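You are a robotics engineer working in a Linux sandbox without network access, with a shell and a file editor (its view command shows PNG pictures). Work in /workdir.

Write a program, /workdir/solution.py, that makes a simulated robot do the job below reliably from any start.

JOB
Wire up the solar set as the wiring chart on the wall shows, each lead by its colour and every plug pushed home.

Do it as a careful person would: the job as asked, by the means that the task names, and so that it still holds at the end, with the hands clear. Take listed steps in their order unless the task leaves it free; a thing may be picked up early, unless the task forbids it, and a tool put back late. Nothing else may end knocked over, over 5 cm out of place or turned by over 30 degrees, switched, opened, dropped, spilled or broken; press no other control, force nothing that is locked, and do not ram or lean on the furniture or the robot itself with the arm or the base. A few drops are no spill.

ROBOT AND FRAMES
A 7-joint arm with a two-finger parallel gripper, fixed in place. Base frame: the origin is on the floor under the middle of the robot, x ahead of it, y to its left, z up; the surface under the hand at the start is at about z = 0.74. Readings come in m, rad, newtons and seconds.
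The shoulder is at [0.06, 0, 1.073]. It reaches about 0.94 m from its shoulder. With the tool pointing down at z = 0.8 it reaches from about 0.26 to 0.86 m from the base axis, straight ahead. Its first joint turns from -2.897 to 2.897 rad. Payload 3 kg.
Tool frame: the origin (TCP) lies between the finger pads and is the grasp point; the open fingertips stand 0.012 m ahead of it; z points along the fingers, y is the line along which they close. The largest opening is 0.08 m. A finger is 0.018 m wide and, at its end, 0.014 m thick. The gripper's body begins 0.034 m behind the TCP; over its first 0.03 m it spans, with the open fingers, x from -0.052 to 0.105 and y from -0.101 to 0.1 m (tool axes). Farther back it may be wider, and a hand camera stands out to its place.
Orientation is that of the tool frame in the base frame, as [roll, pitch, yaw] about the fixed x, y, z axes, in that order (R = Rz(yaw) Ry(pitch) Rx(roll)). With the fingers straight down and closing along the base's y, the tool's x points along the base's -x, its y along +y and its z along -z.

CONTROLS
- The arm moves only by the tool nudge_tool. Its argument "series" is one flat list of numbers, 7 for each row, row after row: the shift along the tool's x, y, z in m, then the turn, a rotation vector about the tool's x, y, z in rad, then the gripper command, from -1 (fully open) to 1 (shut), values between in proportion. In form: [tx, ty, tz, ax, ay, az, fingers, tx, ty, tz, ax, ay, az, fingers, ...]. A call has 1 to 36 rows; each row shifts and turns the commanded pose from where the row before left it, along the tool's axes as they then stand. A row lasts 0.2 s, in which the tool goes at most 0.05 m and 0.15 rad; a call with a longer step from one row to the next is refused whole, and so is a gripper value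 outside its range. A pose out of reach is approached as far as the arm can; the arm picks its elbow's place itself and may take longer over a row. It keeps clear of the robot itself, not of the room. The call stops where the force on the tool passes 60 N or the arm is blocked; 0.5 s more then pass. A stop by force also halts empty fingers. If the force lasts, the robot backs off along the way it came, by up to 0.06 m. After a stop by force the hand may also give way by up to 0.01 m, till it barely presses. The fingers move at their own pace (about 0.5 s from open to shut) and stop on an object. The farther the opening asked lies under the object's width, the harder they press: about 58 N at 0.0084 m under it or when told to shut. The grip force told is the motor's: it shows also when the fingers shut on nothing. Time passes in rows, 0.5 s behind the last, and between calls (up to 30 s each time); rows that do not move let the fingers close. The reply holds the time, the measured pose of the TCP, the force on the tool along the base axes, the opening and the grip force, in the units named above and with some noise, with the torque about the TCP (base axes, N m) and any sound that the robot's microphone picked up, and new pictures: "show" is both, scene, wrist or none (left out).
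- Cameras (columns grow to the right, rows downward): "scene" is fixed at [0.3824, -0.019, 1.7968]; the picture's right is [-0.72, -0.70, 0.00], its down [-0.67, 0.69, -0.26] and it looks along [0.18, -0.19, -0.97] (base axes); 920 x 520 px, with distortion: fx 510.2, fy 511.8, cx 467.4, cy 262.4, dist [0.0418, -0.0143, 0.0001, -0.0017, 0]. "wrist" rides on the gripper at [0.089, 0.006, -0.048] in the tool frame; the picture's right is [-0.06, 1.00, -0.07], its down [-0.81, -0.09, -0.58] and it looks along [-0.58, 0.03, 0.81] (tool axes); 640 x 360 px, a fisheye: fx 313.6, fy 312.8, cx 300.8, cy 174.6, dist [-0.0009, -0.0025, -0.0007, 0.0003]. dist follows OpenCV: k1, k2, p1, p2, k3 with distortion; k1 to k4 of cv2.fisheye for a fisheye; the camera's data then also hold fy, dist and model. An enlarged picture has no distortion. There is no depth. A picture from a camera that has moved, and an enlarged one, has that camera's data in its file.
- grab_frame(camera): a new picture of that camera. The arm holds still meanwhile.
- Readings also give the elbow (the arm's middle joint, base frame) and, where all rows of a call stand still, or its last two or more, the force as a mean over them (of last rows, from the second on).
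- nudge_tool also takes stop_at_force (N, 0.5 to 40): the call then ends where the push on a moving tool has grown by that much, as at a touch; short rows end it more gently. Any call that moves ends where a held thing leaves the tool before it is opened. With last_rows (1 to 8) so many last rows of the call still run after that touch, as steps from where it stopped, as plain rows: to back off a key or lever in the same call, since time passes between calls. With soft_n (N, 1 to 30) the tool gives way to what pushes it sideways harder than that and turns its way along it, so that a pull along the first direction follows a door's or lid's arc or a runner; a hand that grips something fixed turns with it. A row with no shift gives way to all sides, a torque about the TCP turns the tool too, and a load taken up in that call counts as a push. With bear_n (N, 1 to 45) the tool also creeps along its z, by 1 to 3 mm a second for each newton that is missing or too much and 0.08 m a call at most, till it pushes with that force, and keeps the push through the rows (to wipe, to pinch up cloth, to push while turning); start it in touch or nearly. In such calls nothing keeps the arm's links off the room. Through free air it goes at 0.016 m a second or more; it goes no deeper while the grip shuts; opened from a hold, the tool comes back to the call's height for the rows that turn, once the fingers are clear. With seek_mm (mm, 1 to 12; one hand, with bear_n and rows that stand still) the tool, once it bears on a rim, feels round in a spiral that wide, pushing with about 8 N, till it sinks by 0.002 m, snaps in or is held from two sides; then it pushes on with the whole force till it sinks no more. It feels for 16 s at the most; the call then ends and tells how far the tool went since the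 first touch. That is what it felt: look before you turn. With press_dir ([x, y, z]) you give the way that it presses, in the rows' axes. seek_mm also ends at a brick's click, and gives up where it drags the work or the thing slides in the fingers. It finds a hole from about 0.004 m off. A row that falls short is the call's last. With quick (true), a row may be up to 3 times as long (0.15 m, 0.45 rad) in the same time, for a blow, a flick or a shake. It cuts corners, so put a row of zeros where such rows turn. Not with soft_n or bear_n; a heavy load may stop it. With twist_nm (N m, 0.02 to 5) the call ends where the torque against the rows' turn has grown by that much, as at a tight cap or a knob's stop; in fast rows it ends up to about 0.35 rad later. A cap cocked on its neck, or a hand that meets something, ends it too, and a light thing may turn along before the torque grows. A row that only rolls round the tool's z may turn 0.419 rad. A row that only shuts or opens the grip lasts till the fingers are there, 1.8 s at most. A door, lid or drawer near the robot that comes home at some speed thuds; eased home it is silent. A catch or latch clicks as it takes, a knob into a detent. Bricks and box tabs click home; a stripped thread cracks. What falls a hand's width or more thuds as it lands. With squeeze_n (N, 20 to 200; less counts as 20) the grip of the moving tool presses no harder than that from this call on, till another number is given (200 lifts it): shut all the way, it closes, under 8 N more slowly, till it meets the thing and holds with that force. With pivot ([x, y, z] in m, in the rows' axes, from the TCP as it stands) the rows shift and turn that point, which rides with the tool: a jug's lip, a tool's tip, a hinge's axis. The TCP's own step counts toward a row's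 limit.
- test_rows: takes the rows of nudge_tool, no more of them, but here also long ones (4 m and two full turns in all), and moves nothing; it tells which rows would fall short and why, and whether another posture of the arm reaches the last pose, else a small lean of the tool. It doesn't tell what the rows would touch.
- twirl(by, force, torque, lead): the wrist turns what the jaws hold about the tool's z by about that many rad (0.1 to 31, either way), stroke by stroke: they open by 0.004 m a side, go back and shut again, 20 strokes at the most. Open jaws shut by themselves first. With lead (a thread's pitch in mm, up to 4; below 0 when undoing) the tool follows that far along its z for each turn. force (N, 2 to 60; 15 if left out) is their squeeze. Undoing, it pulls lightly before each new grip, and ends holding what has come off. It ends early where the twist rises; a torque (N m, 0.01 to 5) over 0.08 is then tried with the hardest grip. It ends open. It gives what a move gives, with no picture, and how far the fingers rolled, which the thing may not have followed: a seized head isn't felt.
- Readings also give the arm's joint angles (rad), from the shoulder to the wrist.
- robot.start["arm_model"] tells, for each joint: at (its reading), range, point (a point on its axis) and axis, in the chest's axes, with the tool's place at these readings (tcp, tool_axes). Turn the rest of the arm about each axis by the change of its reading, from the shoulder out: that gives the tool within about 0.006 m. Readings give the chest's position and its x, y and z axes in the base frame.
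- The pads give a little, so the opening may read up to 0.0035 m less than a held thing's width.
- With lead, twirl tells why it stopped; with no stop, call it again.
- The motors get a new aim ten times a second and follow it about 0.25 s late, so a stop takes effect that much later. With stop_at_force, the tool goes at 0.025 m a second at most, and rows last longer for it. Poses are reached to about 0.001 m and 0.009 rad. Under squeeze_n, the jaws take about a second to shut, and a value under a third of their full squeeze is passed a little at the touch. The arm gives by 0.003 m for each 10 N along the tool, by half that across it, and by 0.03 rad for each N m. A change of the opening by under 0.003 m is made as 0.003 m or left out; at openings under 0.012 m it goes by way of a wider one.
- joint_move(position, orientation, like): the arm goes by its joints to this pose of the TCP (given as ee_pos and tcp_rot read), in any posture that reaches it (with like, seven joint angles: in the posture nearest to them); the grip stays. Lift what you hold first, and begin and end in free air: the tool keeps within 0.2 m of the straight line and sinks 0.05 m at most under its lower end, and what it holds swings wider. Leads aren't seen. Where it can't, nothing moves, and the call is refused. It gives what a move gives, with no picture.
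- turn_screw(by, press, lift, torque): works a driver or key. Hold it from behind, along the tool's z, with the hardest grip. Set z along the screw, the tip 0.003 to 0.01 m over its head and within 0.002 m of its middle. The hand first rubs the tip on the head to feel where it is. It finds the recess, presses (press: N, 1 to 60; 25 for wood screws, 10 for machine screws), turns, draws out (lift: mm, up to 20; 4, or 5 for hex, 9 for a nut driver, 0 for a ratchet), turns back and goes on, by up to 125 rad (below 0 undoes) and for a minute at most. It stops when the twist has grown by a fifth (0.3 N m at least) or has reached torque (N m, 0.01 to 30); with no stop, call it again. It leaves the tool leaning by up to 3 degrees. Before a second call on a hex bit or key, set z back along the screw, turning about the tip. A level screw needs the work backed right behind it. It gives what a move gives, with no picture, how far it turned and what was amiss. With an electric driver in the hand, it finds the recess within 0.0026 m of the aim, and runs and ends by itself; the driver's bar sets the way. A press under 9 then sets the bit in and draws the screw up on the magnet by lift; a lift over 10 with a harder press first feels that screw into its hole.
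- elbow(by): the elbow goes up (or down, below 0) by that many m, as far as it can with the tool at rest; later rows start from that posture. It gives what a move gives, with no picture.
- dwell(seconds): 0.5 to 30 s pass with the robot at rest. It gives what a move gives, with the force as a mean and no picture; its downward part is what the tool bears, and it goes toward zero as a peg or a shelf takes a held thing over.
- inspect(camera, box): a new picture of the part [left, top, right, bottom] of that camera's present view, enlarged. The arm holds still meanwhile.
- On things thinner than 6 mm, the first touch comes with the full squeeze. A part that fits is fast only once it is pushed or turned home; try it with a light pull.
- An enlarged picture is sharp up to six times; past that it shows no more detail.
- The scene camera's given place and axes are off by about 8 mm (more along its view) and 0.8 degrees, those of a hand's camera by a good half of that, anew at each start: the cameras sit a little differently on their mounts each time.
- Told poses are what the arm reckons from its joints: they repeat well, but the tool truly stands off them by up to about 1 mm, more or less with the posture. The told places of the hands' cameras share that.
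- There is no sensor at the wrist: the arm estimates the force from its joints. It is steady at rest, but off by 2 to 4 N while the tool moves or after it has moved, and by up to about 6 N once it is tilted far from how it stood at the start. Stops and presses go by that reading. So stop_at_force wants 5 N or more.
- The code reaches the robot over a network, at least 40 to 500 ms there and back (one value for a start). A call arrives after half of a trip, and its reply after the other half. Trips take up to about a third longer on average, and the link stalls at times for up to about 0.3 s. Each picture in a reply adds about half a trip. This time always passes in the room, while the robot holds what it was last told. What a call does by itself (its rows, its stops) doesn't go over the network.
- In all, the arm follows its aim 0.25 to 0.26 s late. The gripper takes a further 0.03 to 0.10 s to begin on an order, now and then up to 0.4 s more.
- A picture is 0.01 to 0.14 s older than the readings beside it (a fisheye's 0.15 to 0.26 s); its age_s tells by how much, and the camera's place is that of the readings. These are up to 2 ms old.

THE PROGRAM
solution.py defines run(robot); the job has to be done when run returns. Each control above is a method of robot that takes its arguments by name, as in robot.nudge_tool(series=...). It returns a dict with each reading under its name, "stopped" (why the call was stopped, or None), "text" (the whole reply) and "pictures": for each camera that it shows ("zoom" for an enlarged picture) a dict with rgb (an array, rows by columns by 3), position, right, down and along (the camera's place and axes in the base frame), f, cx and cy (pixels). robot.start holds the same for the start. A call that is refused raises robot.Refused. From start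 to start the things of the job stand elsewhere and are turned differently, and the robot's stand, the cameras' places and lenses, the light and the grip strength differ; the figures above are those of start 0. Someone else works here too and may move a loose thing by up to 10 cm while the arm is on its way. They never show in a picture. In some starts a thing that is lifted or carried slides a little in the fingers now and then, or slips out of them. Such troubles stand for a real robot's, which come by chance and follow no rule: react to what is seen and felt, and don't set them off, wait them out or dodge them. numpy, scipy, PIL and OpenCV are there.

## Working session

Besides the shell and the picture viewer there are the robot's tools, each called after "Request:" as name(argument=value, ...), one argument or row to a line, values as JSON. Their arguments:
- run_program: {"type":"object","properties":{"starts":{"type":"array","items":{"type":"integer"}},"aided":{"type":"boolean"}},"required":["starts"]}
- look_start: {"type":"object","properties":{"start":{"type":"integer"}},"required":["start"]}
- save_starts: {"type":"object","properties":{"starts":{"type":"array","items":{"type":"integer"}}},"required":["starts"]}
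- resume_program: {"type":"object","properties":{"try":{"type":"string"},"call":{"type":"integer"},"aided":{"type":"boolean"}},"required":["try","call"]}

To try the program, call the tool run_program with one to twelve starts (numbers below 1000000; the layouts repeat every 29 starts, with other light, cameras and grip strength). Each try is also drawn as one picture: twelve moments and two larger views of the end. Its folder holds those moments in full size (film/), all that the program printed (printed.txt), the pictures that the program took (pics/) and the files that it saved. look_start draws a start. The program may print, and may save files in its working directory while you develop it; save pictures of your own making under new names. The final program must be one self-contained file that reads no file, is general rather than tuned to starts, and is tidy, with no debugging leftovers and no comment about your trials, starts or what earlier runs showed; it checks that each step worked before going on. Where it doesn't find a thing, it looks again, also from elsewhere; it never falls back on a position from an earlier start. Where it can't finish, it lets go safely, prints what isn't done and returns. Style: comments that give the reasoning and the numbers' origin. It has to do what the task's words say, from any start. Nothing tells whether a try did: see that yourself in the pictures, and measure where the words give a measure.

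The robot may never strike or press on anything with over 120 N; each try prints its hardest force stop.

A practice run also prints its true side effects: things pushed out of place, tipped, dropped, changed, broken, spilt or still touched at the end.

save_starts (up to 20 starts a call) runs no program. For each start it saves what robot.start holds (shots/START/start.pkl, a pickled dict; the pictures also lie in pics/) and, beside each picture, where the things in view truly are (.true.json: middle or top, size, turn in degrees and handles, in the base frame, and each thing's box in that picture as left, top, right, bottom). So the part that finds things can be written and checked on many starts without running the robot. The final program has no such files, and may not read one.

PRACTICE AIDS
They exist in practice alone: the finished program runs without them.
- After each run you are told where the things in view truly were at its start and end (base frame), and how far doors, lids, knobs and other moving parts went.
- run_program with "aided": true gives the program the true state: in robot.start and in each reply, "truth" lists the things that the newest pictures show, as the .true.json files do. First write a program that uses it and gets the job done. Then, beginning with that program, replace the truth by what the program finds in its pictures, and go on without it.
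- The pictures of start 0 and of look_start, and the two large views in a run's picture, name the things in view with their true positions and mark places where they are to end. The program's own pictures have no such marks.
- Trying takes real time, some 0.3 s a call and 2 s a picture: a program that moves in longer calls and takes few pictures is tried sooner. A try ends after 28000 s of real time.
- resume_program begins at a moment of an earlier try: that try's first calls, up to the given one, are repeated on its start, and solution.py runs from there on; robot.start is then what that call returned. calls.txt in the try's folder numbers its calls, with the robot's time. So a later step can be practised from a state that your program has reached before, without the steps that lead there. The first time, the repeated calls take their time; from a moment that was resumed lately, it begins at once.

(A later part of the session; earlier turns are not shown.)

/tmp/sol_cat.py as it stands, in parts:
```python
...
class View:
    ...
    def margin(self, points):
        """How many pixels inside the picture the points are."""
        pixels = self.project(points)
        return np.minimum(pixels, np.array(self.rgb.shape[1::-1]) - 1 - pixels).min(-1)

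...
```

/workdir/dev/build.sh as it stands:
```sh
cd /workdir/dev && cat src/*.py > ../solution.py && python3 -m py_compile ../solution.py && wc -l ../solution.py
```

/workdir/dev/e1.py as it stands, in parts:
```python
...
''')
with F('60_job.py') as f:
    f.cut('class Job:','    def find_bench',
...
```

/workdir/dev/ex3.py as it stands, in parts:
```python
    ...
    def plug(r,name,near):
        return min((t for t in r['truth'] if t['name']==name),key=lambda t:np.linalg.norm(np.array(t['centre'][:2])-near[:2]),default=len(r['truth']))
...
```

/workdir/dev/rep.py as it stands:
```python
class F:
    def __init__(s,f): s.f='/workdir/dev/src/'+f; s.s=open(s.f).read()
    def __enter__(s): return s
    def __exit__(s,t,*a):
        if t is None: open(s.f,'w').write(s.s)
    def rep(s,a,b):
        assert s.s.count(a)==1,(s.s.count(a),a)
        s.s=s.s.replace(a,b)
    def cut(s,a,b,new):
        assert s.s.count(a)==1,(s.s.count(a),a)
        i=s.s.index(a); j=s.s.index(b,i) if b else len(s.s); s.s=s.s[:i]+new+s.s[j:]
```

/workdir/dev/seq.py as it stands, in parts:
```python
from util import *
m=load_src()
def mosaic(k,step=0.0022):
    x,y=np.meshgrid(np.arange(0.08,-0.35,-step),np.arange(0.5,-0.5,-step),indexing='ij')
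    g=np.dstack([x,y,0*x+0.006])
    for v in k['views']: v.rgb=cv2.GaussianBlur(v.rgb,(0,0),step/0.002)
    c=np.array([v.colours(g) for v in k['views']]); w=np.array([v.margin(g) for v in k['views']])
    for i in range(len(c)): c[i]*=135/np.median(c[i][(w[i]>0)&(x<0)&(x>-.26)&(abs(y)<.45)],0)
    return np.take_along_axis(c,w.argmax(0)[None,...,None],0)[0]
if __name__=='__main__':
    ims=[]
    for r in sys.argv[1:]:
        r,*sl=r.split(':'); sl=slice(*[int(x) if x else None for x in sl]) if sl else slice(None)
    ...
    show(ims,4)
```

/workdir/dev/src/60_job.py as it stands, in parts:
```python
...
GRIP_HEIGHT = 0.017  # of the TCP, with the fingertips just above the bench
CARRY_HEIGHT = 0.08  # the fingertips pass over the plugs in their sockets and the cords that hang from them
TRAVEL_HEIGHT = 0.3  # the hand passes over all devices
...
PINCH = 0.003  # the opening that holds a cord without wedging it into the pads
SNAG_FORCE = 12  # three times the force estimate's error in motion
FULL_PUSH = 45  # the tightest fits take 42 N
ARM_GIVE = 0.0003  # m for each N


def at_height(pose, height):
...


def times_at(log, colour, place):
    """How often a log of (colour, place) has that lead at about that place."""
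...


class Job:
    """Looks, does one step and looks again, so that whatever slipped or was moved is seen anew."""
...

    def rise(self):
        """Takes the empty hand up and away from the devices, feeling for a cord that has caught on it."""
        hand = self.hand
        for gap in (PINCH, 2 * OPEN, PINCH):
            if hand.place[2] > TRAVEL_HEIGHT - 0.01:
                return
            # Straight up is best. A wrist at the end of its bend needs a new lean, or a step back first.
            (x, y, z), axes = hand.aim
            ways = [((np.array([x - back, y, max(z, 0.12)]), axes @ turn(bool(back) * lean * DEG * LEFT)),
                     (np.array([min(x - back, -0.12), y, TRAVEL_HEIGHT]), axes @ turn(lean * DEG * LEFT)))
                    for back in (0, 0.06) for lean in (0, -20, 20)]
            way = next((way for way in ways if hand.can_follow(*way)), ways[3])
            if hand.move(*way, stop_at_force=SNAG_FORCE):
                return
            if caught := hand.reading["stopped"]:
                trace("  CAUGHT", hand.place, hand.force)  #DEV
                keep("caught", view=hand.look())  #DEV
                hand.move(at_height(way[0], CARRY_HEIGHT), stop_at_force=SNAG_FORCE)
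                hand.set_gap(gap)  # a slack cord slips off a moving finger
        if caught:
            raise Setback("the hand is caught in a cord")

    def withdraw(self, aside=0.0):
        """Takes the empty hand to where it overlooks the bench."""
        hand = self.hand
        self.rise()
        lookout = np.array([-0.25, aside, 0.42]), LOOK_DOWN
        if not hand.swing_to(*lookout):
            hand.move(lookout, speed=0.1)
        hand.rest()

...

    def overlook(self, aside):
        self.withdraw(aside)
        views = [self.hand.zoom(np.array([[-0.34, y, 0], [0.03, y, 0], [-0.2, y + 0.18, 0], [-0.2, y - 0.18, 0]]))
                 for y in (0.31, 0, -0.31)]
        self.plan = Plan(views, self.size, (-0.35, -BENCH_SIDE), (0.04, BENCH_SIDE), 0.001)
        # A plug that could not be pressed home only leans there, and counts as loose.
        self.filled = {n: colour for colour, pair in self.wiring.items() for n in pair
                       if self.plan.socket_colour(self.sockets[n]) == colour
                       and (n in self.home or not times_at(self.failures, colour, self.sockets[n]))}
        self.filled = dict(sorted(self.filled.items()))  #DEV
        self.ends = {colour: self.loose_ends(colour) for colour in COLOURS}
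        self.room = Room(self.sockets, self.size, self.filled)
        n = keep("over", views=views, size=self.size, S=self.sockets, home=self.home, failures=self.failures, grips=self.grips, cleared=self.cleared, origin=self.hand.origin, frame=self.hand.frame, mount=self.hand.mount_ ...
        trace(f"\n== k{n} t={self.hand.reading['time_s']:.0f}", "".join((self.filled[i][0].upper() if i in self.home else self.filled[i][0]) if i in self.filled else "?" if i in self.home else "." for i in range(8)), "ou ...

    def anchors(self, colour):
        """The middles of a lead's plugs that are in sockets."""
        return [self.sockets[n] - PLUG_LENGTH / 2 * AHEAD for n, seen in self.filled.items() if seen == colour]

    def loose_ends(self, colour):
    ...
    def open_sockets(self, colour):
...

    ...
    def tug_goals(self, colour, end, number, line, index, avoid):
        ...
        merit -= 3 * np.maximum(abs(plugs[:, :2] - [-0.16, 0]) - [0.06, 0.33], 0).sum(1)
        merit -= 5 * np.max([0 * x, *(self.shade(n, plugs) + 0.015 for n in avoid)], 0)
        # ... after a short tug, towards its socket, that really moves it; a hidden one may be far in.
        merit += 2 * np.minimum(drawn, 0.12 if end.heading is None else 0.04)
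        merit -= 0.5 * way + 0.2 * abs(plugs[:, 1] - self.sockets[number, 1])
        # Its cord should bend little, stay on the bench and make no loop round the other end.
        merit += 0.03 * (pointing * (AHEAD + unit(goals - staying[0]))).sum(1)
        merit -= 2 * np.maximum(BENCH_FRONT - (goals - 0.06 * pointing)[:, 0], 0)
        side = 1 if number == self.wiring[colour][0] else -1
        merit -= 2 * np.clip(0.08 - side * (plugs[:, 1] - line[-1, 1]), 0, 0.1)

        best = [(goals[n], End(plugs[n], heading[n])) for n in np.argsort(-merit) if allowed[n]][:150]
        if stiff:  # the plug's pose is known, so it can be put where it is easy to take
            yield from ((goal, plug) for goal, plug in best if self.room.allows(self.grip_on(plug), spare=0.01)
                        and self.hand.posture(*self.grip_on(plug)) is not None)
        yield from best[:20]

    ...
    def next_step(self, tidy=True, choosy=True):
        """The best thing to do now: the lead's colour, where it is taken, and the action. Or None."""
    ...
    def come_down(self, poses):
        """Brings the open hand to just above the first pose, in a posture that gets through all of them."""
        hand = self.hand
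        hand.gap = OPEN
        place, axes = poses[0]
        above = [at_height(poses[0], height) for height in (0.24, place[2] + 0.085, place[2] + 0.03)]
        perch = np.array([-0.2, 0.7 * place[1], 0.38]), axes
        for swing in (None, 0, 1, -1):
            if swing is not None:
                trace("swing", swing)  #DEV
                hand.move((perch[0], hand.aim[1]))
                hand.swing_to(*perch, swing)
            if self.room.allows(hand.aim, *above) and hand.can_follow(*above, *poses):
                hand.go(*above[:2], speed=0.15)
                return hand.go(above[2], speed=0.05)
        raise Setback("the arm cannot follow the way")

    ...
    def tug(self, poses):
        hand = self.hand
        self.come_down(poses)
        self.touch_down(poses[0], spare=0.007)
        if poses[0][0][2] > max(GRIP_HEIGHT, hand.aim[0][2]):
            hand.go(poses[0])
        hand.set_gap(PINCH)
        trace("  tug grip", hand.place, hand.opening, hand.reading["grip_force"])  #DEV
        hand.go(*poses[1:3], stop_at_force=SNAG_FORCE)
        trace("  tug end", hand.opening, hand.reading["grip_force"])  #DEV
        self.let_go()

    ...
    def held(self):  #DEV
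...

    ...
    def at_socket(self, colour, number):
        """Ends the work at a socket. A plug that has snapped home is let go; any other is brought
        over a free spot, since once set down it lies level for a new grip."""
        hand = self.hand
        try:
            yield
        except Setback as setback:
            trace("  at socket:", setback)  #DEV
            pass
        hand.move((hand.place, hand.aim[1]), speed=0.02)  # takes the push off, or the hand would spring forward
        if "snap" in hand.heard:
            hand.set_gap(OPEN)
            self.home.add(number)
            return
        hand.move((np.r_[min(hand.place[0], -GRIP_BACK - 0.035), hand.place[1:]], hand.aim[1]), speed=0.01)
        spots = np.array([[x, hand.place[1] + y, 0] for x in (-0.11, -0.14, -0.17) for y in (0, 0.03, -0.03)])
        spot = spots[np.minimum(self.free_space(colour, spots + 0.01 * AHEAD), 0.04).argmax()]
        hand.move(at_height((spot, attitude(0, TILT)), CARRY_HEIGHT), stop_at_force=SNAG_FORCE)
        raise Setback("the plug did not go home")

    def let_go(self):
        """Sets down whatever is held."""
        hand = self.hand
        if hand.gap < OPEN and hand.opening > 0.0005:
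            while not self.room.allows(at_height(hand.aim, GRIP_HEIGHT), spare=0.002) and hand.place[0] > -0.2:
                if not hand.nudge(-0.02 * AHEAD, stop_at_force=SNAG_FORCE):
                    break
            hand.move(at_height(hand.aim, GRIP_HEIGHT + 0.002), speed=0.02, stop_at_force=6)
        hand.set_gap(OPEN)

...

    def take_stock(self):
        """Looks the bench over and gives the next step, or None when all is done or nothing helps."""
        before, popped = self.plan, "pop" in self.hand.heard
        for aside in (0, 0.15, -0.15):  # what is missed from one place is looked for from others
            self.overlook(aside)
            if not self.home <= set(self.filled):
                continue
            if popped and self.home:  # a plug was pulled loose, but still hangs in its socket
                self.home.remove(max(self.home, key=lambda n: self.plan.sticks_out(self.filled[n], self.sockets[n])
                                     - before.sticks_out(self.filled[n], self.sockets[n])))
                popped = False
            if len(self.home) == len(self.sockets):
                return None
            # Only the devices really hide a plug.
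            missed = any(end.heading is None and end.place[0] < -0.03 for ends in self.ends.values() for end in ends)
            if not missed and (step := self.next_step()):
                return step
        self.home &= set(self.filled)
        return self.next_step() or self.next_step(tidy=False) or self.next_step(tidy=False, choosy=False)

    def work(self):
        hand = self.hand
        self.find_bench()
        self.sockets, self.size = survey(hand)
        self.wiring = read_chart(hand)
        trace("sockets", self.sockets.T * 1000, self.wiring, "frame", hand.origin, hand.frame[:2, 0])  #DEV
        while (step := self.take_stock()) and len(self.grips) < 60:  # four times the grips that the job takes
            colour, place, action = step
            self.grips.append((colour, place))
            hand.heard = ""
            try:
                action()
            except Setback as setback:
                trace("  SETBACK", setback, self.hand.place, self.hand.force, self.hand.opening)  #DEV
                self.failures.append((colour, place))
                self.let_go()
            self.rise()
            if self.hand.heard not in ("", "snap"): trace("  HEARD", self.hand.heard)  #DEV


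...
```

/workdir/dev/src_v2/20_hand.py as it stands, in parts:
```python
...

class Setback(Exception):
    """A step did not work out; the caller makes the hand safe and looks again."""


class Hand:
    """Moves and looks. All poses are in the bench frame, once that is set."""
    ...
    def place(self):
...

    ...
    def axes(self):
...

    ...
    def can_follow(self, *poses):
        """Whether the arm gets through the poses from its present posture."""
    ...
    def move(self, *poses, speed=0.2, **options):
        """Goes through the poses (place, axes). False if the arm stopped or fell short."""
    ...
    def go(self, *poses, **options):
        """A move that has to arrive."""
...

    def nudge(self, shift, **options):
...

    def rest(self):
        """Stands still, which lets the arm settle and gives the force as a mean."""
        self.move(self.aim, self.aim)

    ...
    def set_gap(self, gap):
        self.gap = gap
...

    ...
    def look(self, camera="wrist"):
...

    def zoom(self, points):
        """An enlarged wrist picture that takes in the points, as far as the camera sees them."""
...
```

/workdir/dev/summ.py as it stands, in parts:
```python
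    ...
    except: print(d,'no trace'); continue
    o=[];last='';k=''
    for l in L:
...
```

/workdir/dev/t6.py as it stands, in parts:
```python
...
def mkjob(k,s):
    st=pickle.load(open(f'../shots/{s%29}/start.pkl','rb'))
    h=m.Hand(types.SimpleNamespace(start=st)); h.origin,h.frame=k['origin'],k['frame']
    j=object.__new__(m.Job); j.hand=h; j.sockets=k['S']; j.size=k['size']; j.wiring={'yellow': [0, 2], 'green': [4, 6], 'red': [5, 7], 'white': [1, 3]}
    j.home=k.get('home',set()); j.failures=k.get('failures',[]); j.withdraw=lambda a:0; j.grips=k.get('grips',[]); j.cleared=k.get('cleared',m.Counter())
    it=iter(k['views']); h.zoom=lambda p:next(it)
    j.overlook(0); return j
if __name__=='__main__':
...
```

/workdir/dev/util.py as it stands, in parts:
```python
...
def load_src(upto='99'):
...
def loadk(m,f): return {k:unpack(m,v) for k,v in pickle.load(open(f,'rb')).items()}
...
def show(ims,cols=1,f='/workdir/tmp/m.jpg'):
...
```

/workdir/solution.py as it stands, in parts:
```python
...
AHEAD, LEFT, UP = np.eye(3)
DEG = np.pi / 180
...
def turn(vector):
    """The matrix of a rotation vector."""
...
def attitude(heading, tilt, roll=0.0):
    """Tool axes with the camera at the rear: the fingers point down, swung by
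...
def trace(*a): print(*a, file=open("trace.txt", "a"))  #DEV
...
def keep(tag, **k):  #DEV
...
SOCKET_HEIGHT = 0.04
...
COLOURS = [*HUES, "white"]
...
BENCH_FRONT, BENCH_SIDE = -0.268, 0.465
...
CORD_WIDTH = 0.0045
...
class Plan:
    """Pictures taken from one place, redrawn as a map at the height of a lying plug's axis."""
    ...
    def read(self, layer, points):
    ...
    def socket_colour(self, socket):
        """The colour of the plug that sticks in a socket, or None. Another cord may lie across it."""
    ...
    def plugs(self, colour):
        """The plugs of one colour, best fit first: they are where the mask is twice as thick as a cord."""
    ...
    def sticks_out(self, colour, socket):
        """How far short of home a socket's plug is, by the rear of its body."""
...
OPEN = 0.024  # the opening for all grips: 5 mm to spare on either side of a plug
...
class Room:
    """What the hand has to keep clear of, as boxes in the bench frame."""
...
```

View /workdir/tmp/m.jpg

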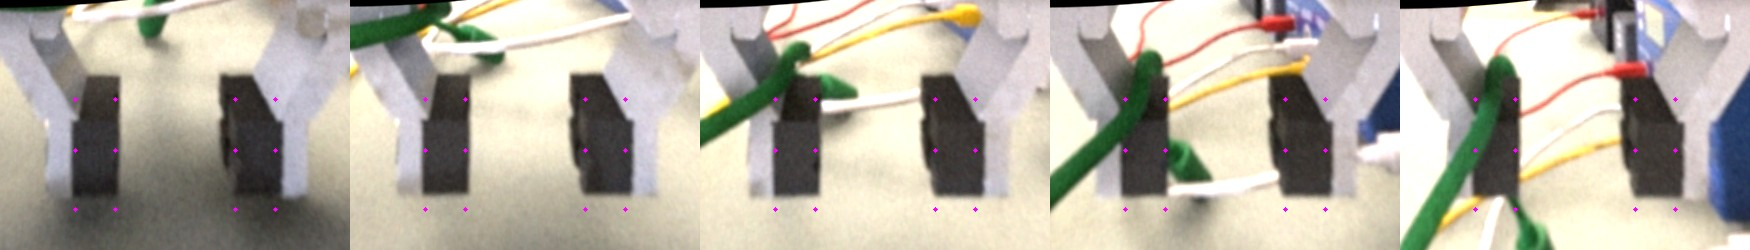

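```bash
cd /workdir/dev; cat > e2.py <<'E'
from rep import F
with F('60_job.py') as f:
    f.cut('    def rise(self):','    def withdraw',
'''    def rise(self):
        """Takes the empty hand up and away from the devices, looking and feeling for a cord that hangs on it."""
        hand = self.hand
        for aside in (0, 0.03, -0.03, None):
            if hand.place[2] > TRAVEL_HEIGHT - 0.01:
                return
            # Straight up is best. A wrist at the end of its bend needs a new lean, or a step back first.
            (x, y, z), axes = hand.aim
            ways = [((np.array([x - back, y, max(z, 0.12)]), axes @ turn(bool(back) * lean * DEG * LEFT)),
                     (np.array([min(x - back, -0.12), y, TRAVEL_HEIGHT]), axes @ turn(lean * DEG * LEFT)))
                    for back in (0, 0.06) for lean in (0, -20, 20)]
            halfway, top = next((way for way in ways if hand.can_follow(*way)), ways[3])
            felt = hand.snags(halfway)
            hand.set_gap(OPEN)
            seen = aside is not None and hand.cord_on_pads()
            if not (felt or seen):
                felt = hand.snags(top)
            if felt and aside is None:
                raise Setback("the hand is caught in a cord")
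            if felt or seen:  # slack on the bench, a cord slips off a finger that moves out from under it
                trace("  CAUGHT", felt, seen, hand.place, hand.force)  #DEV
                low = np.array([min(x, -0.15), y, GRIP_HEIGHT + 0.008]), axes
                hand.move(at_height(low, CARRY_HEIGHT), low, stop_at_force=7)
                hand.set_gap(0.08)
                hand.nudge(aside * axes[:, 1], stop_at_force=7)

''')
    f.rep('''                hand.go(*above[:2], speed=0.15)
                return hand.go(above[2], speed=0.05)
''','''                # Near the shoulder the elbow may take another way than was foretold, so it is asked again.
                if hand.move(*above[:2], speed=0.15) and hand.can_follow(above[2], *poses):
                    return hand.go(above[2], speed=0.05)
                hand.go(above[0], speed=0.15)
''')
    f.rep('''        hand.set_gap(PINCH)
''','''        hand.set_gap(PINCH)
        hand.rest()  # the fingers overshoot on a thin cord, and take a moment to come back
''')
    f.rep('''        side = 1 if number == self.wiring[colour][0] else -1
        merit -= 2 * np.clip(0.08 - side * (plugs[:, 1] - line[-1, 1]), 0, 0.1)
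''','''        side = 1 if number == self.wiring[colour][0] else -1
        merit -= 2 * np.clip(0.08 - side * (plugs[:, 1] - line[-1, 1]), 0, 0.1)
        # Loose leads that are laid over each other in turn get plaited.
        track = np.linspace(spot, goals, 80)
        for other, mask in self.plan.masks.items():
            if other != colour and self.ends[other]:
                merit -= 0.06 * self.plan.read(mask, track).any(0)
''')
with F('20_hand.py') as f:
    f.rep('''    def rest(self):''','''    def snags(self, pose):
        """Goes gently towards a pose; True if something held the hand back."""
        self.move(pose, stop_at_force=SNAG_FORCE)
        return bool(self.reading["stopped"])

    def rest(self):''')
    f.s+='''
    def cord_on_pads(self):
        """Whether a cord lies on the ledge that the top of each pad makes. The pads are nearly black,
        and a cord hides half of a ledge. The fingers' true place is searched for within 2 mm."""
        view = self.look()
        x, y = np.meshgrid(np.linspace(-0.004, 0.009, 14), self.opening / 2 + np.linspace(0.001, 0.008, 14))
        ledges = np.concatenate([np.dstack([x, side * y, np.full_like(x, -0.006)]) for side in (1, -1)])
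        hidden = []
        for shift in np.linspace(-0.002, 0.002, 9):
            colours = view.colours(self.place + (ledges + shift * LEFT) @ self.axes.T) + 10  # calms the grain
            ratio = colours / np.median(colours, (0, 1))
            hidden.append(np.mean((ratio.max(2) > 1.5 * ratio.min(2)) | (ratio.min(2) > 1.7)))
        n = keep("pads", view=view, place=self.place, axes=self.axes, opening=self.opening, share=min(hidden))  #DEV
        if min(hidden) > 0.02: trace("  pads", n, min(hidden))  #DEV
        return min(hidden) > 0.08
'''
    f.rep('''class Setback(''','''SNAG_FORCE = 12  # three times the force estimate's error in motion


class Setback(''')
with F('60_job.py') as f:
    f.rep("SNAG_FORCE = 12  # three times the force estimate's error in motion\n","")
E
python3 e2.py; cat > mkres.py <<'E'
# usage: mkres.py run kNN gap  -> solution.py that resumes the job with the state of that overview
from util import *
m=load_src(); k=loadk(m,f'../runs/{sys.argv[1]}/k{int(sys.argv[2]):03d}_over.pkl')
s=''.join(open(f).read() for f in sorted(glob.glob('src/*.py')))
s+=f'''
def run(robot):
    robot.start=dict(robot.start); robot.start["pictures"]=robot.grab_frame(camera="wrist")["pictures"]
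    robot.start.setdefault("arm_model",{pickle.load(open('../shots/%d/start.pkl'%(int(sys.argv[1].split('start')[1])%29),'rb'))['arm_model']!r})
    hand=Hand(robot); hand.origin=np.array({k['origin'].tolist()}); hand.frame=np.array({k['frame'].tolist()}); hand.mount_error=np.array({k['mount'].tolist()}); hand.aim=hand.place,hand.axes; hand.gap={sys.argv[3]}
    job=Job(hand); S=np.array({k['S'].tolist()}); job.home={k['home']!r}; job.room=Room(S,{k['size']},job.home)
    job.find_bench=job.let_go
    globals()["survey"]=lambda h:(S,{k['size']}); globals()["read_chart"]=lambda h:{{'yellow': [0, 2], 'green': [4, 6], 'red': [5, 7], 'white': [1, 3]}}
    job.work(); print(job.home)
'''
open('../solution.py','w').write(s)
E
python3 mkres.py 020_start133 46 0.003
```

```text
(no output)
```

Request:
resume_program(
  try="020_start133",
  call=545,
)

```text
start 133: the program crashed; ended at 2108 s after 548 calls; force stops 0; side effects: none; picture: runs/022_start133/film.png
truly, at the start (base frame, m): yellow lead middle [0.22, 0.483, 0.745]; yellow plug middle [0.264, 0.627, 0.749], turned -106.0 degrees; yellow plug middle [0.412, 0.356, 0.749], turned -89.0 degrees; red lead middle [0.505, 0.103, 0.742]; red plug middle [0.745, 0.072, 0.749], turned -64.0 degrees; red plug middle [0.454, 0.272, 0.749], turned -56.0 degrees; white lead middle [0.533, 0.216, 0.746]; white plug middle [0.587, 0.326, 0.749], turned -90.0 degrees; white plug middle [0.619, 0.157, 0.749], turned -41.0 degrees; green lead middle [0.38, 0.445, 0.746]; green plug middle [0.49, 0.429, 0.749], turned -26.0 degrees; green plug middle [0.368, 0.583, 0.749], turned -36.0 degrees
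truly, at the end (base frame, m): 
Traceback (most recent call last):
  File "solution.py", line 1275, in run
    job.work(); print(job.home)
    ~~~~~~~~^^
  File "solution.py", line 1252, in work
    self.rise()
    ~~~~~~~~~^^
  File "solution.py", line 786, in rise
    raise Setback("the hand is caught in a cord")
<run_path>.Setback: the hand is caught in a cord
```

```bash
cd /workdir/dev; sh build.sh; python3 summ.py 022; grep -E "pads|CAUGHT|==" ../runs/022_start133/trace.txt | cut -c1-140 | head -60; cat > pads.py <<'E'
from util import *
m=load_src()
lo,hi=float(sys.argv[2]),float(sys.argv[3]); ims=[]; al=[]
for f in sorted(glob.glob(f'../runs/{sys.argv[1]}*/k*_pads.pkl')):
    k=loadk(m,f); al.append(k['share'])
    if lo<=k['share']<=hi:
        y,z=np.meshgrid(np.arange(-.035,.035,.0004),np.arange(-.03,.02,.0004))
        im=np.ascontiguousarray(np.clip(k['view'].colours(k['place']+np.dstack([0*y+.009,y,z])@k['axes'].T)*1.4,0,255).astype(np.uint8))
        cv2.putText(im,'%s %s %.2f'%(f.split('start')[1].split('/')[0],f[-13:-9],k['share']),(2,120),0,.42,(255,0,255),1); ims.append(im)
print(len(al),np.histogram(al,[0,.005,.02,.05,.08,.15,1])[0])
show(ims[:int(sys.argv[4]) if len(sys.argv)>4 else 40],10)
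E
python3 pads.py 022 0 1
```

```text
1266 ../solution.py
  pads 1 0.25255102040816324
  CAUGHT False True [-0.1103  0.2597  0.1201] [-0.3452  1.7299 -0.06  ]
  pads 2 0.22193877551020408
  CAUGHT False True [-0.1507  0.2601  0.1196] [0.5391 1.6728 0.38  ]
== k4 t=1192 YWYW.R.R out [-2, 3, 0, 4, 0, 1] g(-279,2) g(11,-58)
== k5 t=1196 YWYW.R.R out [-1, 4, 0, 4, 0, 1] g(11,125) g(-263,61)
== k6 t=1201 YWYW.R.R out [-2, 1, -2, 3, 0, 0] g(-99,-133) g(-252,-164)
== k8 t=1252 YWYW.R.R out [-2, 4, 0, 3, 0, 0] g(11,128) g(-256,-19)
== k9 t=1256 YWYW.R.R out [-1, 4, 0, 5, 0, 1] g(12,276) g(-202,155)
== k10 t=1260 YWYWg?.R out [-2, 1, -1, 3, 9, 1] g(-290,-143) r(-51,-50)
== k12 t=1292 YWYW.r.R out [-2, 3, -1, 3, 0, 0] g(-77,-28,-7,0.07) g(9,-47)
== k14 t=1354 YWYW...R out [-2, 4, 0, 4, 0] g(-77,-30,-46,0.18) g(-30,-15,106,0.12) r(-94,-93,-12,0.07)
== k16 t=1417 Y.YW...R out [-1, 0, 4, 1] g(-77,-30,-46,0.17) g(-30,-15,106,0.11) r(-94,-93,-12,0.07) w(-90,176,1,0.11)
== k18 t=1485 Y.YW.... out [-2, 0, 4] g(-77,-30,-46,0.18) g(-30,-15,106,0.11) r(-94,-93,-12,0.07) r(-93,-329,3,0.15) w(-89,176,1,0.12)
== k20 t=1522 Y.Y..... out [-2, 0] g(-74,-35,-22,0.10) g(-26,-12,132,0.08) r(-94,-93,-12,0.07) r(-94,-329,3,0.13) w(-90,174,9,0.10) w(6,23,2
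== k22 t=1566 Y.Y..... out [-1, -1] g(-78,-31,-29,0.12) g(-24,-11,145,0.09) r(-93,-90,-15,0.07) r(-94,-329,3,0.14) w(-90,174,8,0.10) w(1,23,
== k26 t=1626 Y.Y....R out [-1, -1, -1] g(-78,-31,-29,0.13) g(-24,-11,145,0.09) r(-92,-91,-16,0.07) w(-89,174,8,0.09) w(2,23,2,0.09)
== k30 t=1685 Y.Y..R.R out [-1, 0, -1, 0] g(-78,-30,-29,0.12) g(-24,-10,145,0.10) w(-90,174,9,0.10) w(1,24,3,0.09)
  pads 33 0.02040816326530612
== k34 t=1744 YWY..R.R out [-2, 2, -1, -1, -1] g(-78,-31,-29,0.12) g(-24,-11,145,0.09) w(2,23,3,0.09)
  pads 35 0.03571428571428571
== k36 t=1786 YWY..R.R out [-2, 2, -1, -2, -1] g(-79,-29,-34,0.15) g(-23,-12,143,0.09) w(2,24,1,0.09)
  pads 37 0.125
  CAUGHT True True [-0.1478  0.1313  0.0971] [ 7.3275 -3.078  -2.45  ]
  pads 38 0.02806122448979592
  CAUGHT True False [-0.1494  0.1336  0.1012] [ 8.3421  1.2148 -4.17  ]
  pads 39 0.030612244897959183
  CAUGHT True False [-0.1331  0.1561  0.112 ] [-0.2442  0.5073  1.46  ]
== k40 t=1871 YWY..R.R out [-1, -2, 0, -1, 0] g(-128,211,-157,0.13) g(-29,14,-177,0.08) w(2,25,-2,0.07)
== k42 t=1920 YWY..R.R out [-1, -2, 0, -1, -1] g(-128,211,-157,0.12) g(-29,14,-177,0.07) w(3,25,-3,0.06)
  pads 43 0.03316326530612245
== k44 t=1961 YWY..R.R out [-2, -1, 0, -1, -1] g(-128,212,-157,0.12) g(-29,14,-177,0.08) w(2,25,-2,0.06)
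  pads 45 0.058673469387755105
== k46 t=2004 YWY..R.R out [-1, -2, 0, -1, 0] g(-128,211,-157,0.12) g(-30,14,-179,0.08) w(1,24,0,0.06)
  pads 47 0.04336734693877551
== k48 t=2047 YWY..R.R out [-1, -2, 0, -1, -1] g(-128,211,-157,0.12) g(-29,14,-178,0.08) w(2,25,-2,0.06)
  pads 49 0.30612244897959184
  CAUGHT True True [-0.133   0.1702  0.0913] [ 4.9171  0.6023 -3.71  ]
  pads 50 0.22704081632653061
  CAUGHT True True [-0.1348  0.1649  0.1034] [12.1458 -2.4905 -7.78  ]
  CAUGHT True False [-0.124   0.184   0.0919] [ 3.7729 -1.471  -2.53  ]
24 [5 7 6 1 1 4]Traceback (most recent call last):
  File "/workdir/dev/summ.py", line 17, in <module>
    elif 'CAUGHT' in l: o[-1]+='(CAUGHT '+k+')'
                        ~^^^^
IndexError: list index out of range
```

View /workdir/tmp/m.jpg

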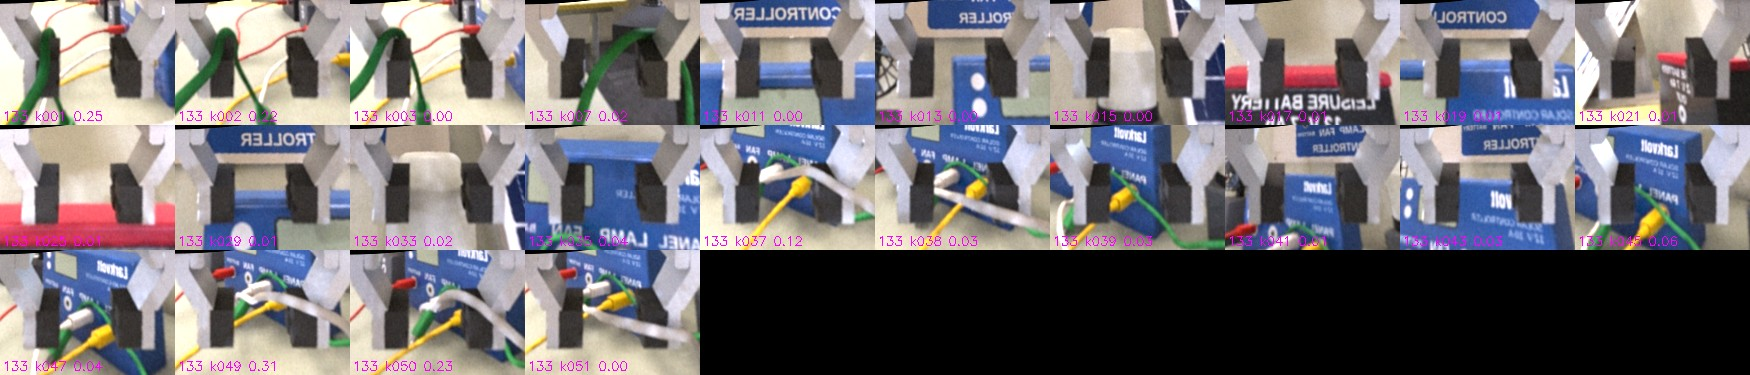

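```bash
cd /workdir/dev; cat > t12.py <<'E'
from util import *
import re
m=load_src(); ims=[]
for d in sorted(glob.glob('../runs/020*')):
    f=sorted(glob.glob(d+'/k*_held.pkl'))[0]; k=loadk(m,f)
    o=float(re.search(r'open (\S+)',open(d+'/trace.txt').read())[1])/1000+k['size']*.013
    y,z=np.meshgrid(np.arange(-.022,.022,.00015),np.arange(-.02,.013,.00015))
    im=np.ascontiguousarray(np.clip(k['view'].colours(k['place']+np.dstack([0*y+.009,y,z])@k['axes'].T)*1.6,0,255).astype(np.uint8))
    eye=(k['view'].place-k['place'])@k['axes']
    for s in (1,-1):
      for yy in (0,.009):
        for xx,zz in ((.009,.008),(.009,-.006),(-.009,-.006)):
            p=np.array([xx,s*(o/2+yy),zz]); p=eye+(p-eye)*(.009-eye[0])/(p[0]-eye[0])
            cv2.circle(im,(int((p[1]+.022)/.00015),int((p[2]+.02)/.00015)),2,(255,0,255),-1)
    ims.append(im)
show(ims,6)
E
python3 t12.py
```

```text
(no output)
```

View /workdir/tmp/m.jpg

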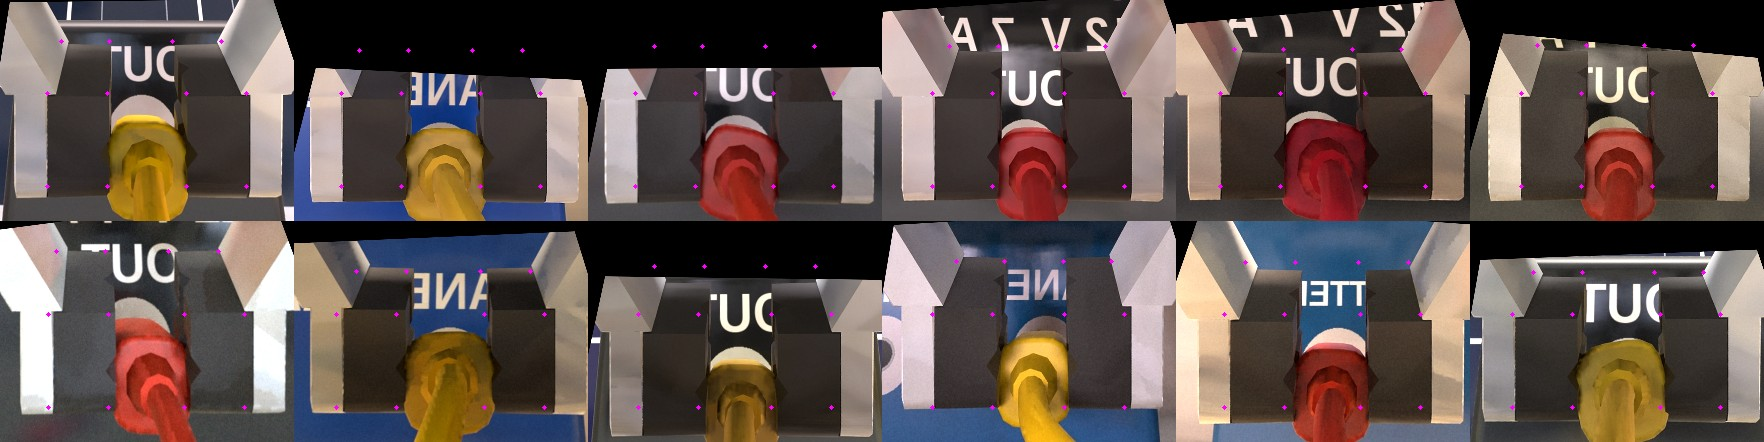

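```bash
cd /workdir/dev; python3 - <<'E'
from util import *
import types
m=load_src(); o=[]
for f in sorted(glob.glob('../shots/*/start.pkl')):
    h=m.Hand(types.SimpleNamespace(start=pickle.load(open(f,'rb'))))
    o.append([h.lens.margin(np.array([[x,s*.021,-.006] for s in (1,-1)])).min() for x in (-.009,.009)])
o=np.array(o); print(np.sort(o[:,0]).round(), np.sort(o[:,1]).round()[:10])
E
```

```text
[-27. -27. -26. -26. -25. -17. -17. -16. -15. -15. -15. -14. -12.  -9.  -8.  -6.  -5.  -4.  -4.  -3.  -2.  -0.   3.   4.   5.   7.   7.   8.   8.   9.  10.  14.  15.  17.  18.  18.  19.  19.  19.
  21.  21.  24.  27.  28.  28.  32.  36.  38.  41.] [-4. -3. -3. -3. -1.  5.  5.  6.  7.  8.]
```

```bash
cd /workdir/dev; cat > e3.py <<'E'
from rep import F
with F('20_hand.py') as f:
    f.cut('    def cord_on_pads',None,
'''    def cord_on_pads(self):
        """Whether a cord hangs on the ledge that the top of each pad makes, and so hides some of
        the nearly black pads. These are 18 by 9 by 15 mm, and are looked for within 2 mm of their place."""
        y, way = np.meshgrid(self.opening / 2 + np.linspace(0.0007, 0.0083, 12), np.linspace(-0.016, 0.014, 40))
        x, z = 0.009 + np.minimum(way, 0), -0.0055 + np.maximum(way, 0)  # over the ledge, then down the face
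        pads = self.place + np.hstack([np.dstack([x, y, z]), np.dstack([x, -y, z])]) @ self.axes.T
        view = self.zoom(np.concatenate([pads + self.axes @ [0, edge, edge] for edge in (-0.005, 0.005)]).reshape(-1, 3))
        hidden = []
        for shift in itertools.product([0], np.linspace(-0.002, 0.002, 11), np.linspace(-0.002, 0.002, 5)):
            colours = view.colours(pads + self.axes @ shift) + 10  # the offset calms the grain
            ratio = colours / np.median(colours[way[:, 0] > 0], (0, 1))
            hidden.append(np.mean((ratio.max(2) > 1.6 * ratio.min(2)) & (ratio.max(2) > 1) | (ratio.min(2) > 1.9)))
        n = keep("pads", view=view, place=self.place, axes=self.axes, opening=self.opening, share=min(hidden))  #DEV
        if min(hidden) > 0.01: trace("  pads", n, min(hidden))  #DEV
        return min(hidden) > 0.03
''')
with F('60_job.py') as f:
    f.rep('for aside in (0, 0.03, -0.03, None):','for last_try in (False, False, False, True):')
    f.cut('            seen = aside is not None','    def withdraw',
'''            seen = not last_try and hand.cord_on_pads()
            if felt or seen or hand.snags(top):
                trace("  CAUGHT", felt, seen, hand.place, hand.force)  #DEV
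                self.shed()
                if last_try:
                    raise Setback("the hand is caught in a cord")

    def shed(self):
        """Gets rid of a cord that hangs on a pad. Lying slack it keeps its direction, so a finger
        that is turned by over a right angle comes out from under it."""
        hand = self.hand
        heading = np.arctan2(-hand.axes[0, 1], hand.axes[1, 1])
        low = np.array([-0.16, np.clip(hand.place[1], -0.3, 0.3), 0.03]), attitude(heading, 0)
        hand.move(at_height(low, max(hand.place[2] - 0.04, CARRY_HEIGHT)), low, stop_at_force=7)
        hand.set_gap(0.08)
        hand.snags((hand.aim[0], attitude(heading - np.copysign(110 * DEG, heading), 0)))

''')
    f.cut('    def overlook(','        n = keep("over"',
'''    def overlook(self, aside):
        """Maps the whole bench. Gives the sockets in which the right plug is seen."""
        self.withdraw(aside)
        views = [self.hand.zoom(np.array([[-0.34, y, 0], [0.03, y, 0], [-0.2, y + 0.18, 0], [-0.2, y - 0.18, 0]]))
                 for y in (0.31, 0, -0.31)]
        self.plan = Plan(views, self.size, (-0.35, -BENCH_SIDE), (0.04, BENCH_SIDE), 0.001)
        self.views = views  #DEV
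        return {n for colour, pair in self.wiring.items() for n in pair if self.plan.socket_colour(self.sockets[n]) == colour}

    def locate_leads(self, seen):
        # A plug that twice could not be pressed home only leans at its socket, and counts as loose.
        self.filled = {n: colour for colour, pair in self.wiring.items() for n in pair
                       if n in self.home or (n in seen and times_at(self.failures, colour, self.sockets[n]) < 2)}
        self.ends = {colour: self.loose_ends(colour) for colour in COLOURS}
        self.room = Room(self.sockets, self.size, self.filled)
        self.filled = dict(sorted(self.filled.items())); views = self.views  #DEV
''')
    f.rep('(self.filled[i][0].upper() if i in self.home else self.filled[i][0]) if i in self.filled else','(self.filled[i][0].upper() if i in self.home else self.filled[i][0]) if i in self.filled and i in seen else')
    f.rep('''hand.aim[1]), speed=0.01)
        spots =''','''hand.aim[1]), speed=0.01)
        if hand.heard: trace("  HEARD back", hand.heard)  #DEV
        hand.heard = ""  # a pop at this point tells nothing about the other plugs
        spots =''')
    f.rep('''        """Sets down whatever is held."""''','''        """Sets down whatever is held. A cord is let go at the sockets' height, the highest at which
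        cords hang: pressed lower, it could spring up between the fingers and onto a pad."""''')
    f.rep('''            hand.move(at_height(hand.aim, GRIP_HEIGHT + 0.002), speed=0.02, stop_at_force=6)
''','''            height = SOCKET_HEIGHT + 0.005 if hand.opening < CORD_WIDTH else GRIP_HEIGHT + 0.002
            hand.move(at_height(hand.aim, height), speed=0.02, stop_at_force=6)
''')
    f.cut('    def take_stock(','    def work(',
'''    def take_stock(self):
        """Looks the bench over and gives the next step, or None when all is done or nothing helps."""
        before, popped = self.plan, "pop" in self.hand.heard
        unseen = set(self.home)
        for aside in (0, 0.15, -0.15):  # what is missed from one place is looked for from others
            seen = self.overlook(aside)
            unseen -= seen
            if popped and self.home and not unseen:  # a plug was pulled loose, but still hangs in its socket
                self.home.remove(max(self.home, key=lambda n: self.plan.sticks_out(self.filled[n], self.sockets[n])
                                     - before.sticks_out(self.filled[n], self.sockets[n])))
                popped = False
            self.locate_leads(seen)
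            if unseen:
                continue
            if len(self.home) == len(self.sockets):
                return None
            # Only the devices really hide a plug.
            missed = [colour for colour, ends in self.ends.items() if len(self.open_sockets(colour))
                      > sum(end.heading is not None or end.place[0] > -0.03 for end in ends)]
            if not missed and (step := self.next_step()):
                return step
            last = self.grips and self.grips[-1][0]
            if not aside and last in missed and not self.anchors(last) and all(e.heading is None for e in self.ends[last]):
                trace("  CAUGHT missing")  #DEV
                self.shed()  # a lead that is gone from the bench may hang on the hand
        self.home -= unseen
        self.locate_leads(seen)
        return self.next_step() or self.next_step(tidy=False) or self.next_step(tidy=False, choosy=False)

''')
E
python3 e3.py; sed -i 's/j.overlook(0); return j/j.locate_leads(j.overlook(0)); return j/' t6.py; sed -i "s/o=\[\];last/o=[''];last/" summ.py; python3 mkres.py 020_start133 46 0.003; sed -i 's/    job.find_bench=job.let_go/    job.find_bench=lambda: hand.set_gap(OPEN)/' ../solution.py
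```

```text
(no output)
```

Request:
resume_program(
  try="020_start133",
  call=545,
)

```text
start 133: the program ran to its end; ended at 1376 s after 129 calls; force stops 0; side effects: none; picture: runs/023_start133/film.png
truly, at the start (base frame, m): yellow lead middle [0.22, 0.483, 0.745]; yellow plug middle [0.264, 0.627, 0.749], turned -106.0 degrees; yellow plug middle [0.412, 0.356, 0.749], turned -89.0 degrees; red lead middle [0.505, 0.103, 0.742]; red plug middle [0.745, 0.072, 0.749], turned -64.0 degrees; red plug middle [0.454, 0.272, 0.749], turned -56.0 degrees; white lead middle [0.533, 0.216, 0.746]; white plug middle [0.587, 0.326, 0.749], turned -90.0 degrees; white plug middle [0.619, 0.157, 0.749], turned -41.0 degrees; green lead middle [0.38, 0.445, 0.746]; green plug middle [0.49, 0.429, 0.749], turned -26.0 degrees; green plug middle [0.368, 0.583, 0.749], turned -36.0 degrees
truly, at the end (base frame, m): yellow lead middle [0.328, 0.44, 0.755]; yellow plug middle [0.332, 0.62, 0.781], turned -47.0 degrees; yellow plug middle [0.517, 0.43, 0.781], turned -46.0 degrees; red lead middle [0.596, 0.19, 0.756]; red plug middle [0.794, 0.148, 0.781], turned -47.0 degrees; red plug middle [0.608, 0.338, 0.781], turned -47.0 degrees; white lead middle [0.428, 0.396, 0.768]; white plug middle [0.439, 0.508, 0.781], turned -47.0 degrees; white plug middle [0.547, 0.398, 0.782], turned -46.0 degrees; green lead middle [0.564, 0.265, 0.766]; green plug middle [0.686, 0.259, 0.782], turned -46.0 degrees; green plug middle [0.578, 0.369, 0.782], turned -46.0 degrees
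{0, 1, 2, 3, 4, 5, 6, 7}
```

```bash
cd /workdir/dev; sh build.sh; python3 summ.py 023; grep -E "pads|CAUGHT" ../runs/023_start133/trace.txt | cut -c1-140 | head -30; python3 pads.py 023 0 1 10; cp ../tmp/m.jpg ../tmp/a.jpg; python3 seq.py 023_start133:0:12; python3 -c "
from util import *
a,b=[cv2.imread(f'../tmp/{x}.jpg') for x in 'am']; w=max(a.shape[1],b.shape[1]); cv2.imwrite('../tmp/m.jpg',np.vstack([np.pad(i,((0,0),(0,w-i.shape[1]),(0,0))) for i in (a,b)]))"
```

```text
1289 ../solution.py
133 t=1375 YWYWGRGR [-2, 3, -1, 4, -1, 0, -1, 0] 
      (CAUGHT ) g6'11(CAUGHT k3) Tg9 g4'7
  pads 1 0.17708333333333334
  CAUGHT False True [-0.1104  0.2599  0.1197] [-0.0742  0.4662  0.99  ]
  pads 2 0.0125
  pads 6 0.115625
  CAUGHT False True [-0.0884 -0.1754  0.1204] [0.4721 0.2227 1.91  ]
  pads 7 0.020833333333333332
  pads 9 0.020833333333333332
6 [1 1 2 0 1 1]
```

View /workdir/tmp/m.jpg

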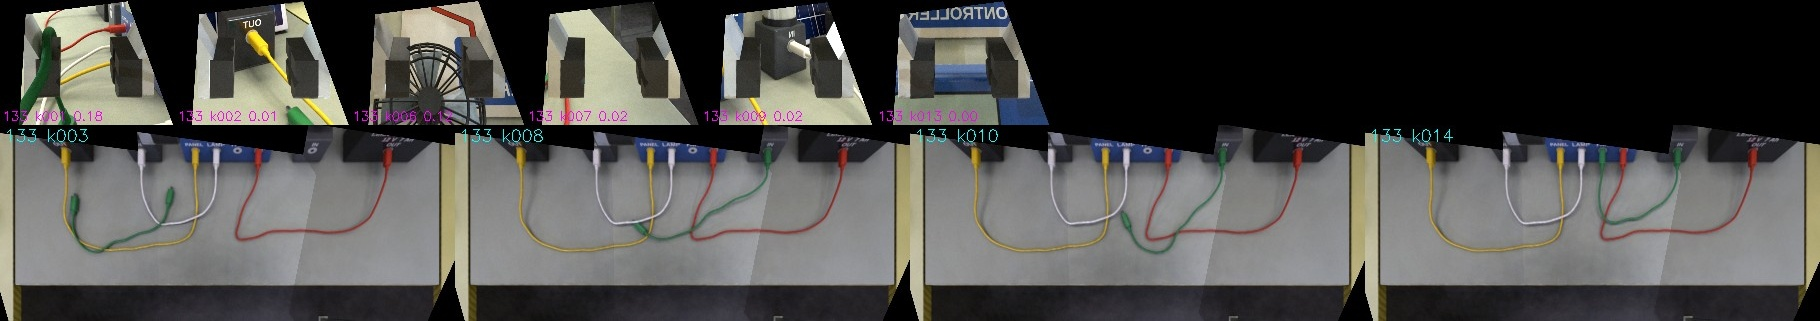

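```bash
cd /workdir/dev; cat > t13.py <<'E'
from util import *
import itertools
m=load_src(); ims=[]
for f in sorted(glob.glob('../runs/023*/k*_pads.pkl')):
    k=loadk(m,f); A=k['axes']
    y, way = np.meshgrid(k['opening'] / 2 + np.linspace(-0.003, 0.012, 76), np.linspace(-0.024, 0.018, 211))
    x, z = 0.009 + np.minimum(way, 0), -0.0055 + np.maximum(way, 0)
    pads = k['place'] + np.hstack([np.dstack([x, y, z]), np.dstack([x, -y, z])]) @ A.T
    c=k['view'].colours(pads); print(k['opening'],c[170,35],c[80,35],c[170,110],c[80,110])
    im=np.ascontiguousarray(np.clip(c*2,0,255).astype(np.uint8))
    for o in (0,76): cv2.rectangle(im,(o+18,40),(o+57,190),(255,0,255),1)
    ims.append(im)
show(ims,6)
E
python3 t13.py
```

```text
0.0236 [36.1504 37.9941 31.0273] [25.8242 25.7246 18.668 ] [33.6172 31.8477 28.668 ] [17.4561 39.9434 20.7998]
0.0246 [42.4814 43.9521 39.998 ] [25.6211 25.2109 22.6602] [50.     48.9688 45.0312] [29.4219 30.7812 27.75  ]
0.0243 [33.0088 33.8213 30.085 ] [73.7188 71.3252 66.1436] [33.25 33.   28.5 ] [71.25   68.0312 61.375 ]
0.0245 [38.7363 38.1426 29.5117] [25.0352 22.9102 18.5234] [39.0273 35.666  27.8359] [21.9062 21.4375 17.1562]
0.0235 [37.9375 38.0312 36.9688] [27.1641 27.1641 20.8633] [44.0137 44.2051 42.4961] [30.9922 30.1211 23.8984]
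0.0243 [32.9023 32.2383 27.1133] [25.3408 23.5566 21.3408] [36.     32.5938 29.7812] [28.6562 29.5605 26.9502]
```

View /workdir/tmp/m.jpg

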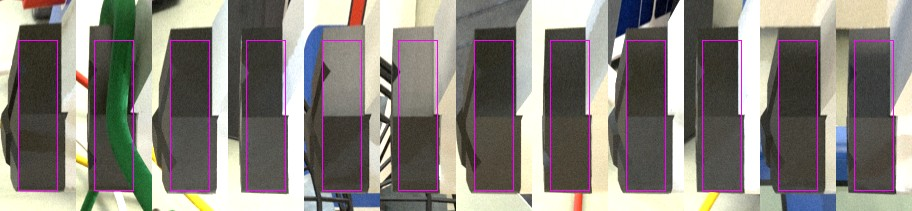

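```bash
cd /workdir/dev; cat > e4.py <<'E'
from rep import F
with F('20_hand.py') as f:
    f.rep('np.linspace(0.0007, 0.0083, 12)','np.linspace(0.0006, 0.0072, 12)')
    f.rep('18 by 9 by 15 mm','18 by 8 by 15 mm')
    f.rep('''            ratio = colours / np.median(colours[way[:, 0] > 0], (0, 1))
            hidden.append(np.mean((ratio.max(2) > 1.6 * ratio.min(2)) & (ratio.max(2) > 1) | (ratio.min(2) > 1.9)))
''','''            ratio = colours / np.maximum(*(np.median(side, (0, 1)) for side in np.split(colours, 2)))
            tinted = ratio.max(2) > np.maximum(1.6 * ratio.min(2), 0.8)
            hidden.append(np.mean(tinted | (ratio.min(2) > 2.3)))  # direct light makes a pad only twice as bright
''')
E
python3 e4.py; sh build.sh
```

```text
1290 ../solution.py
```

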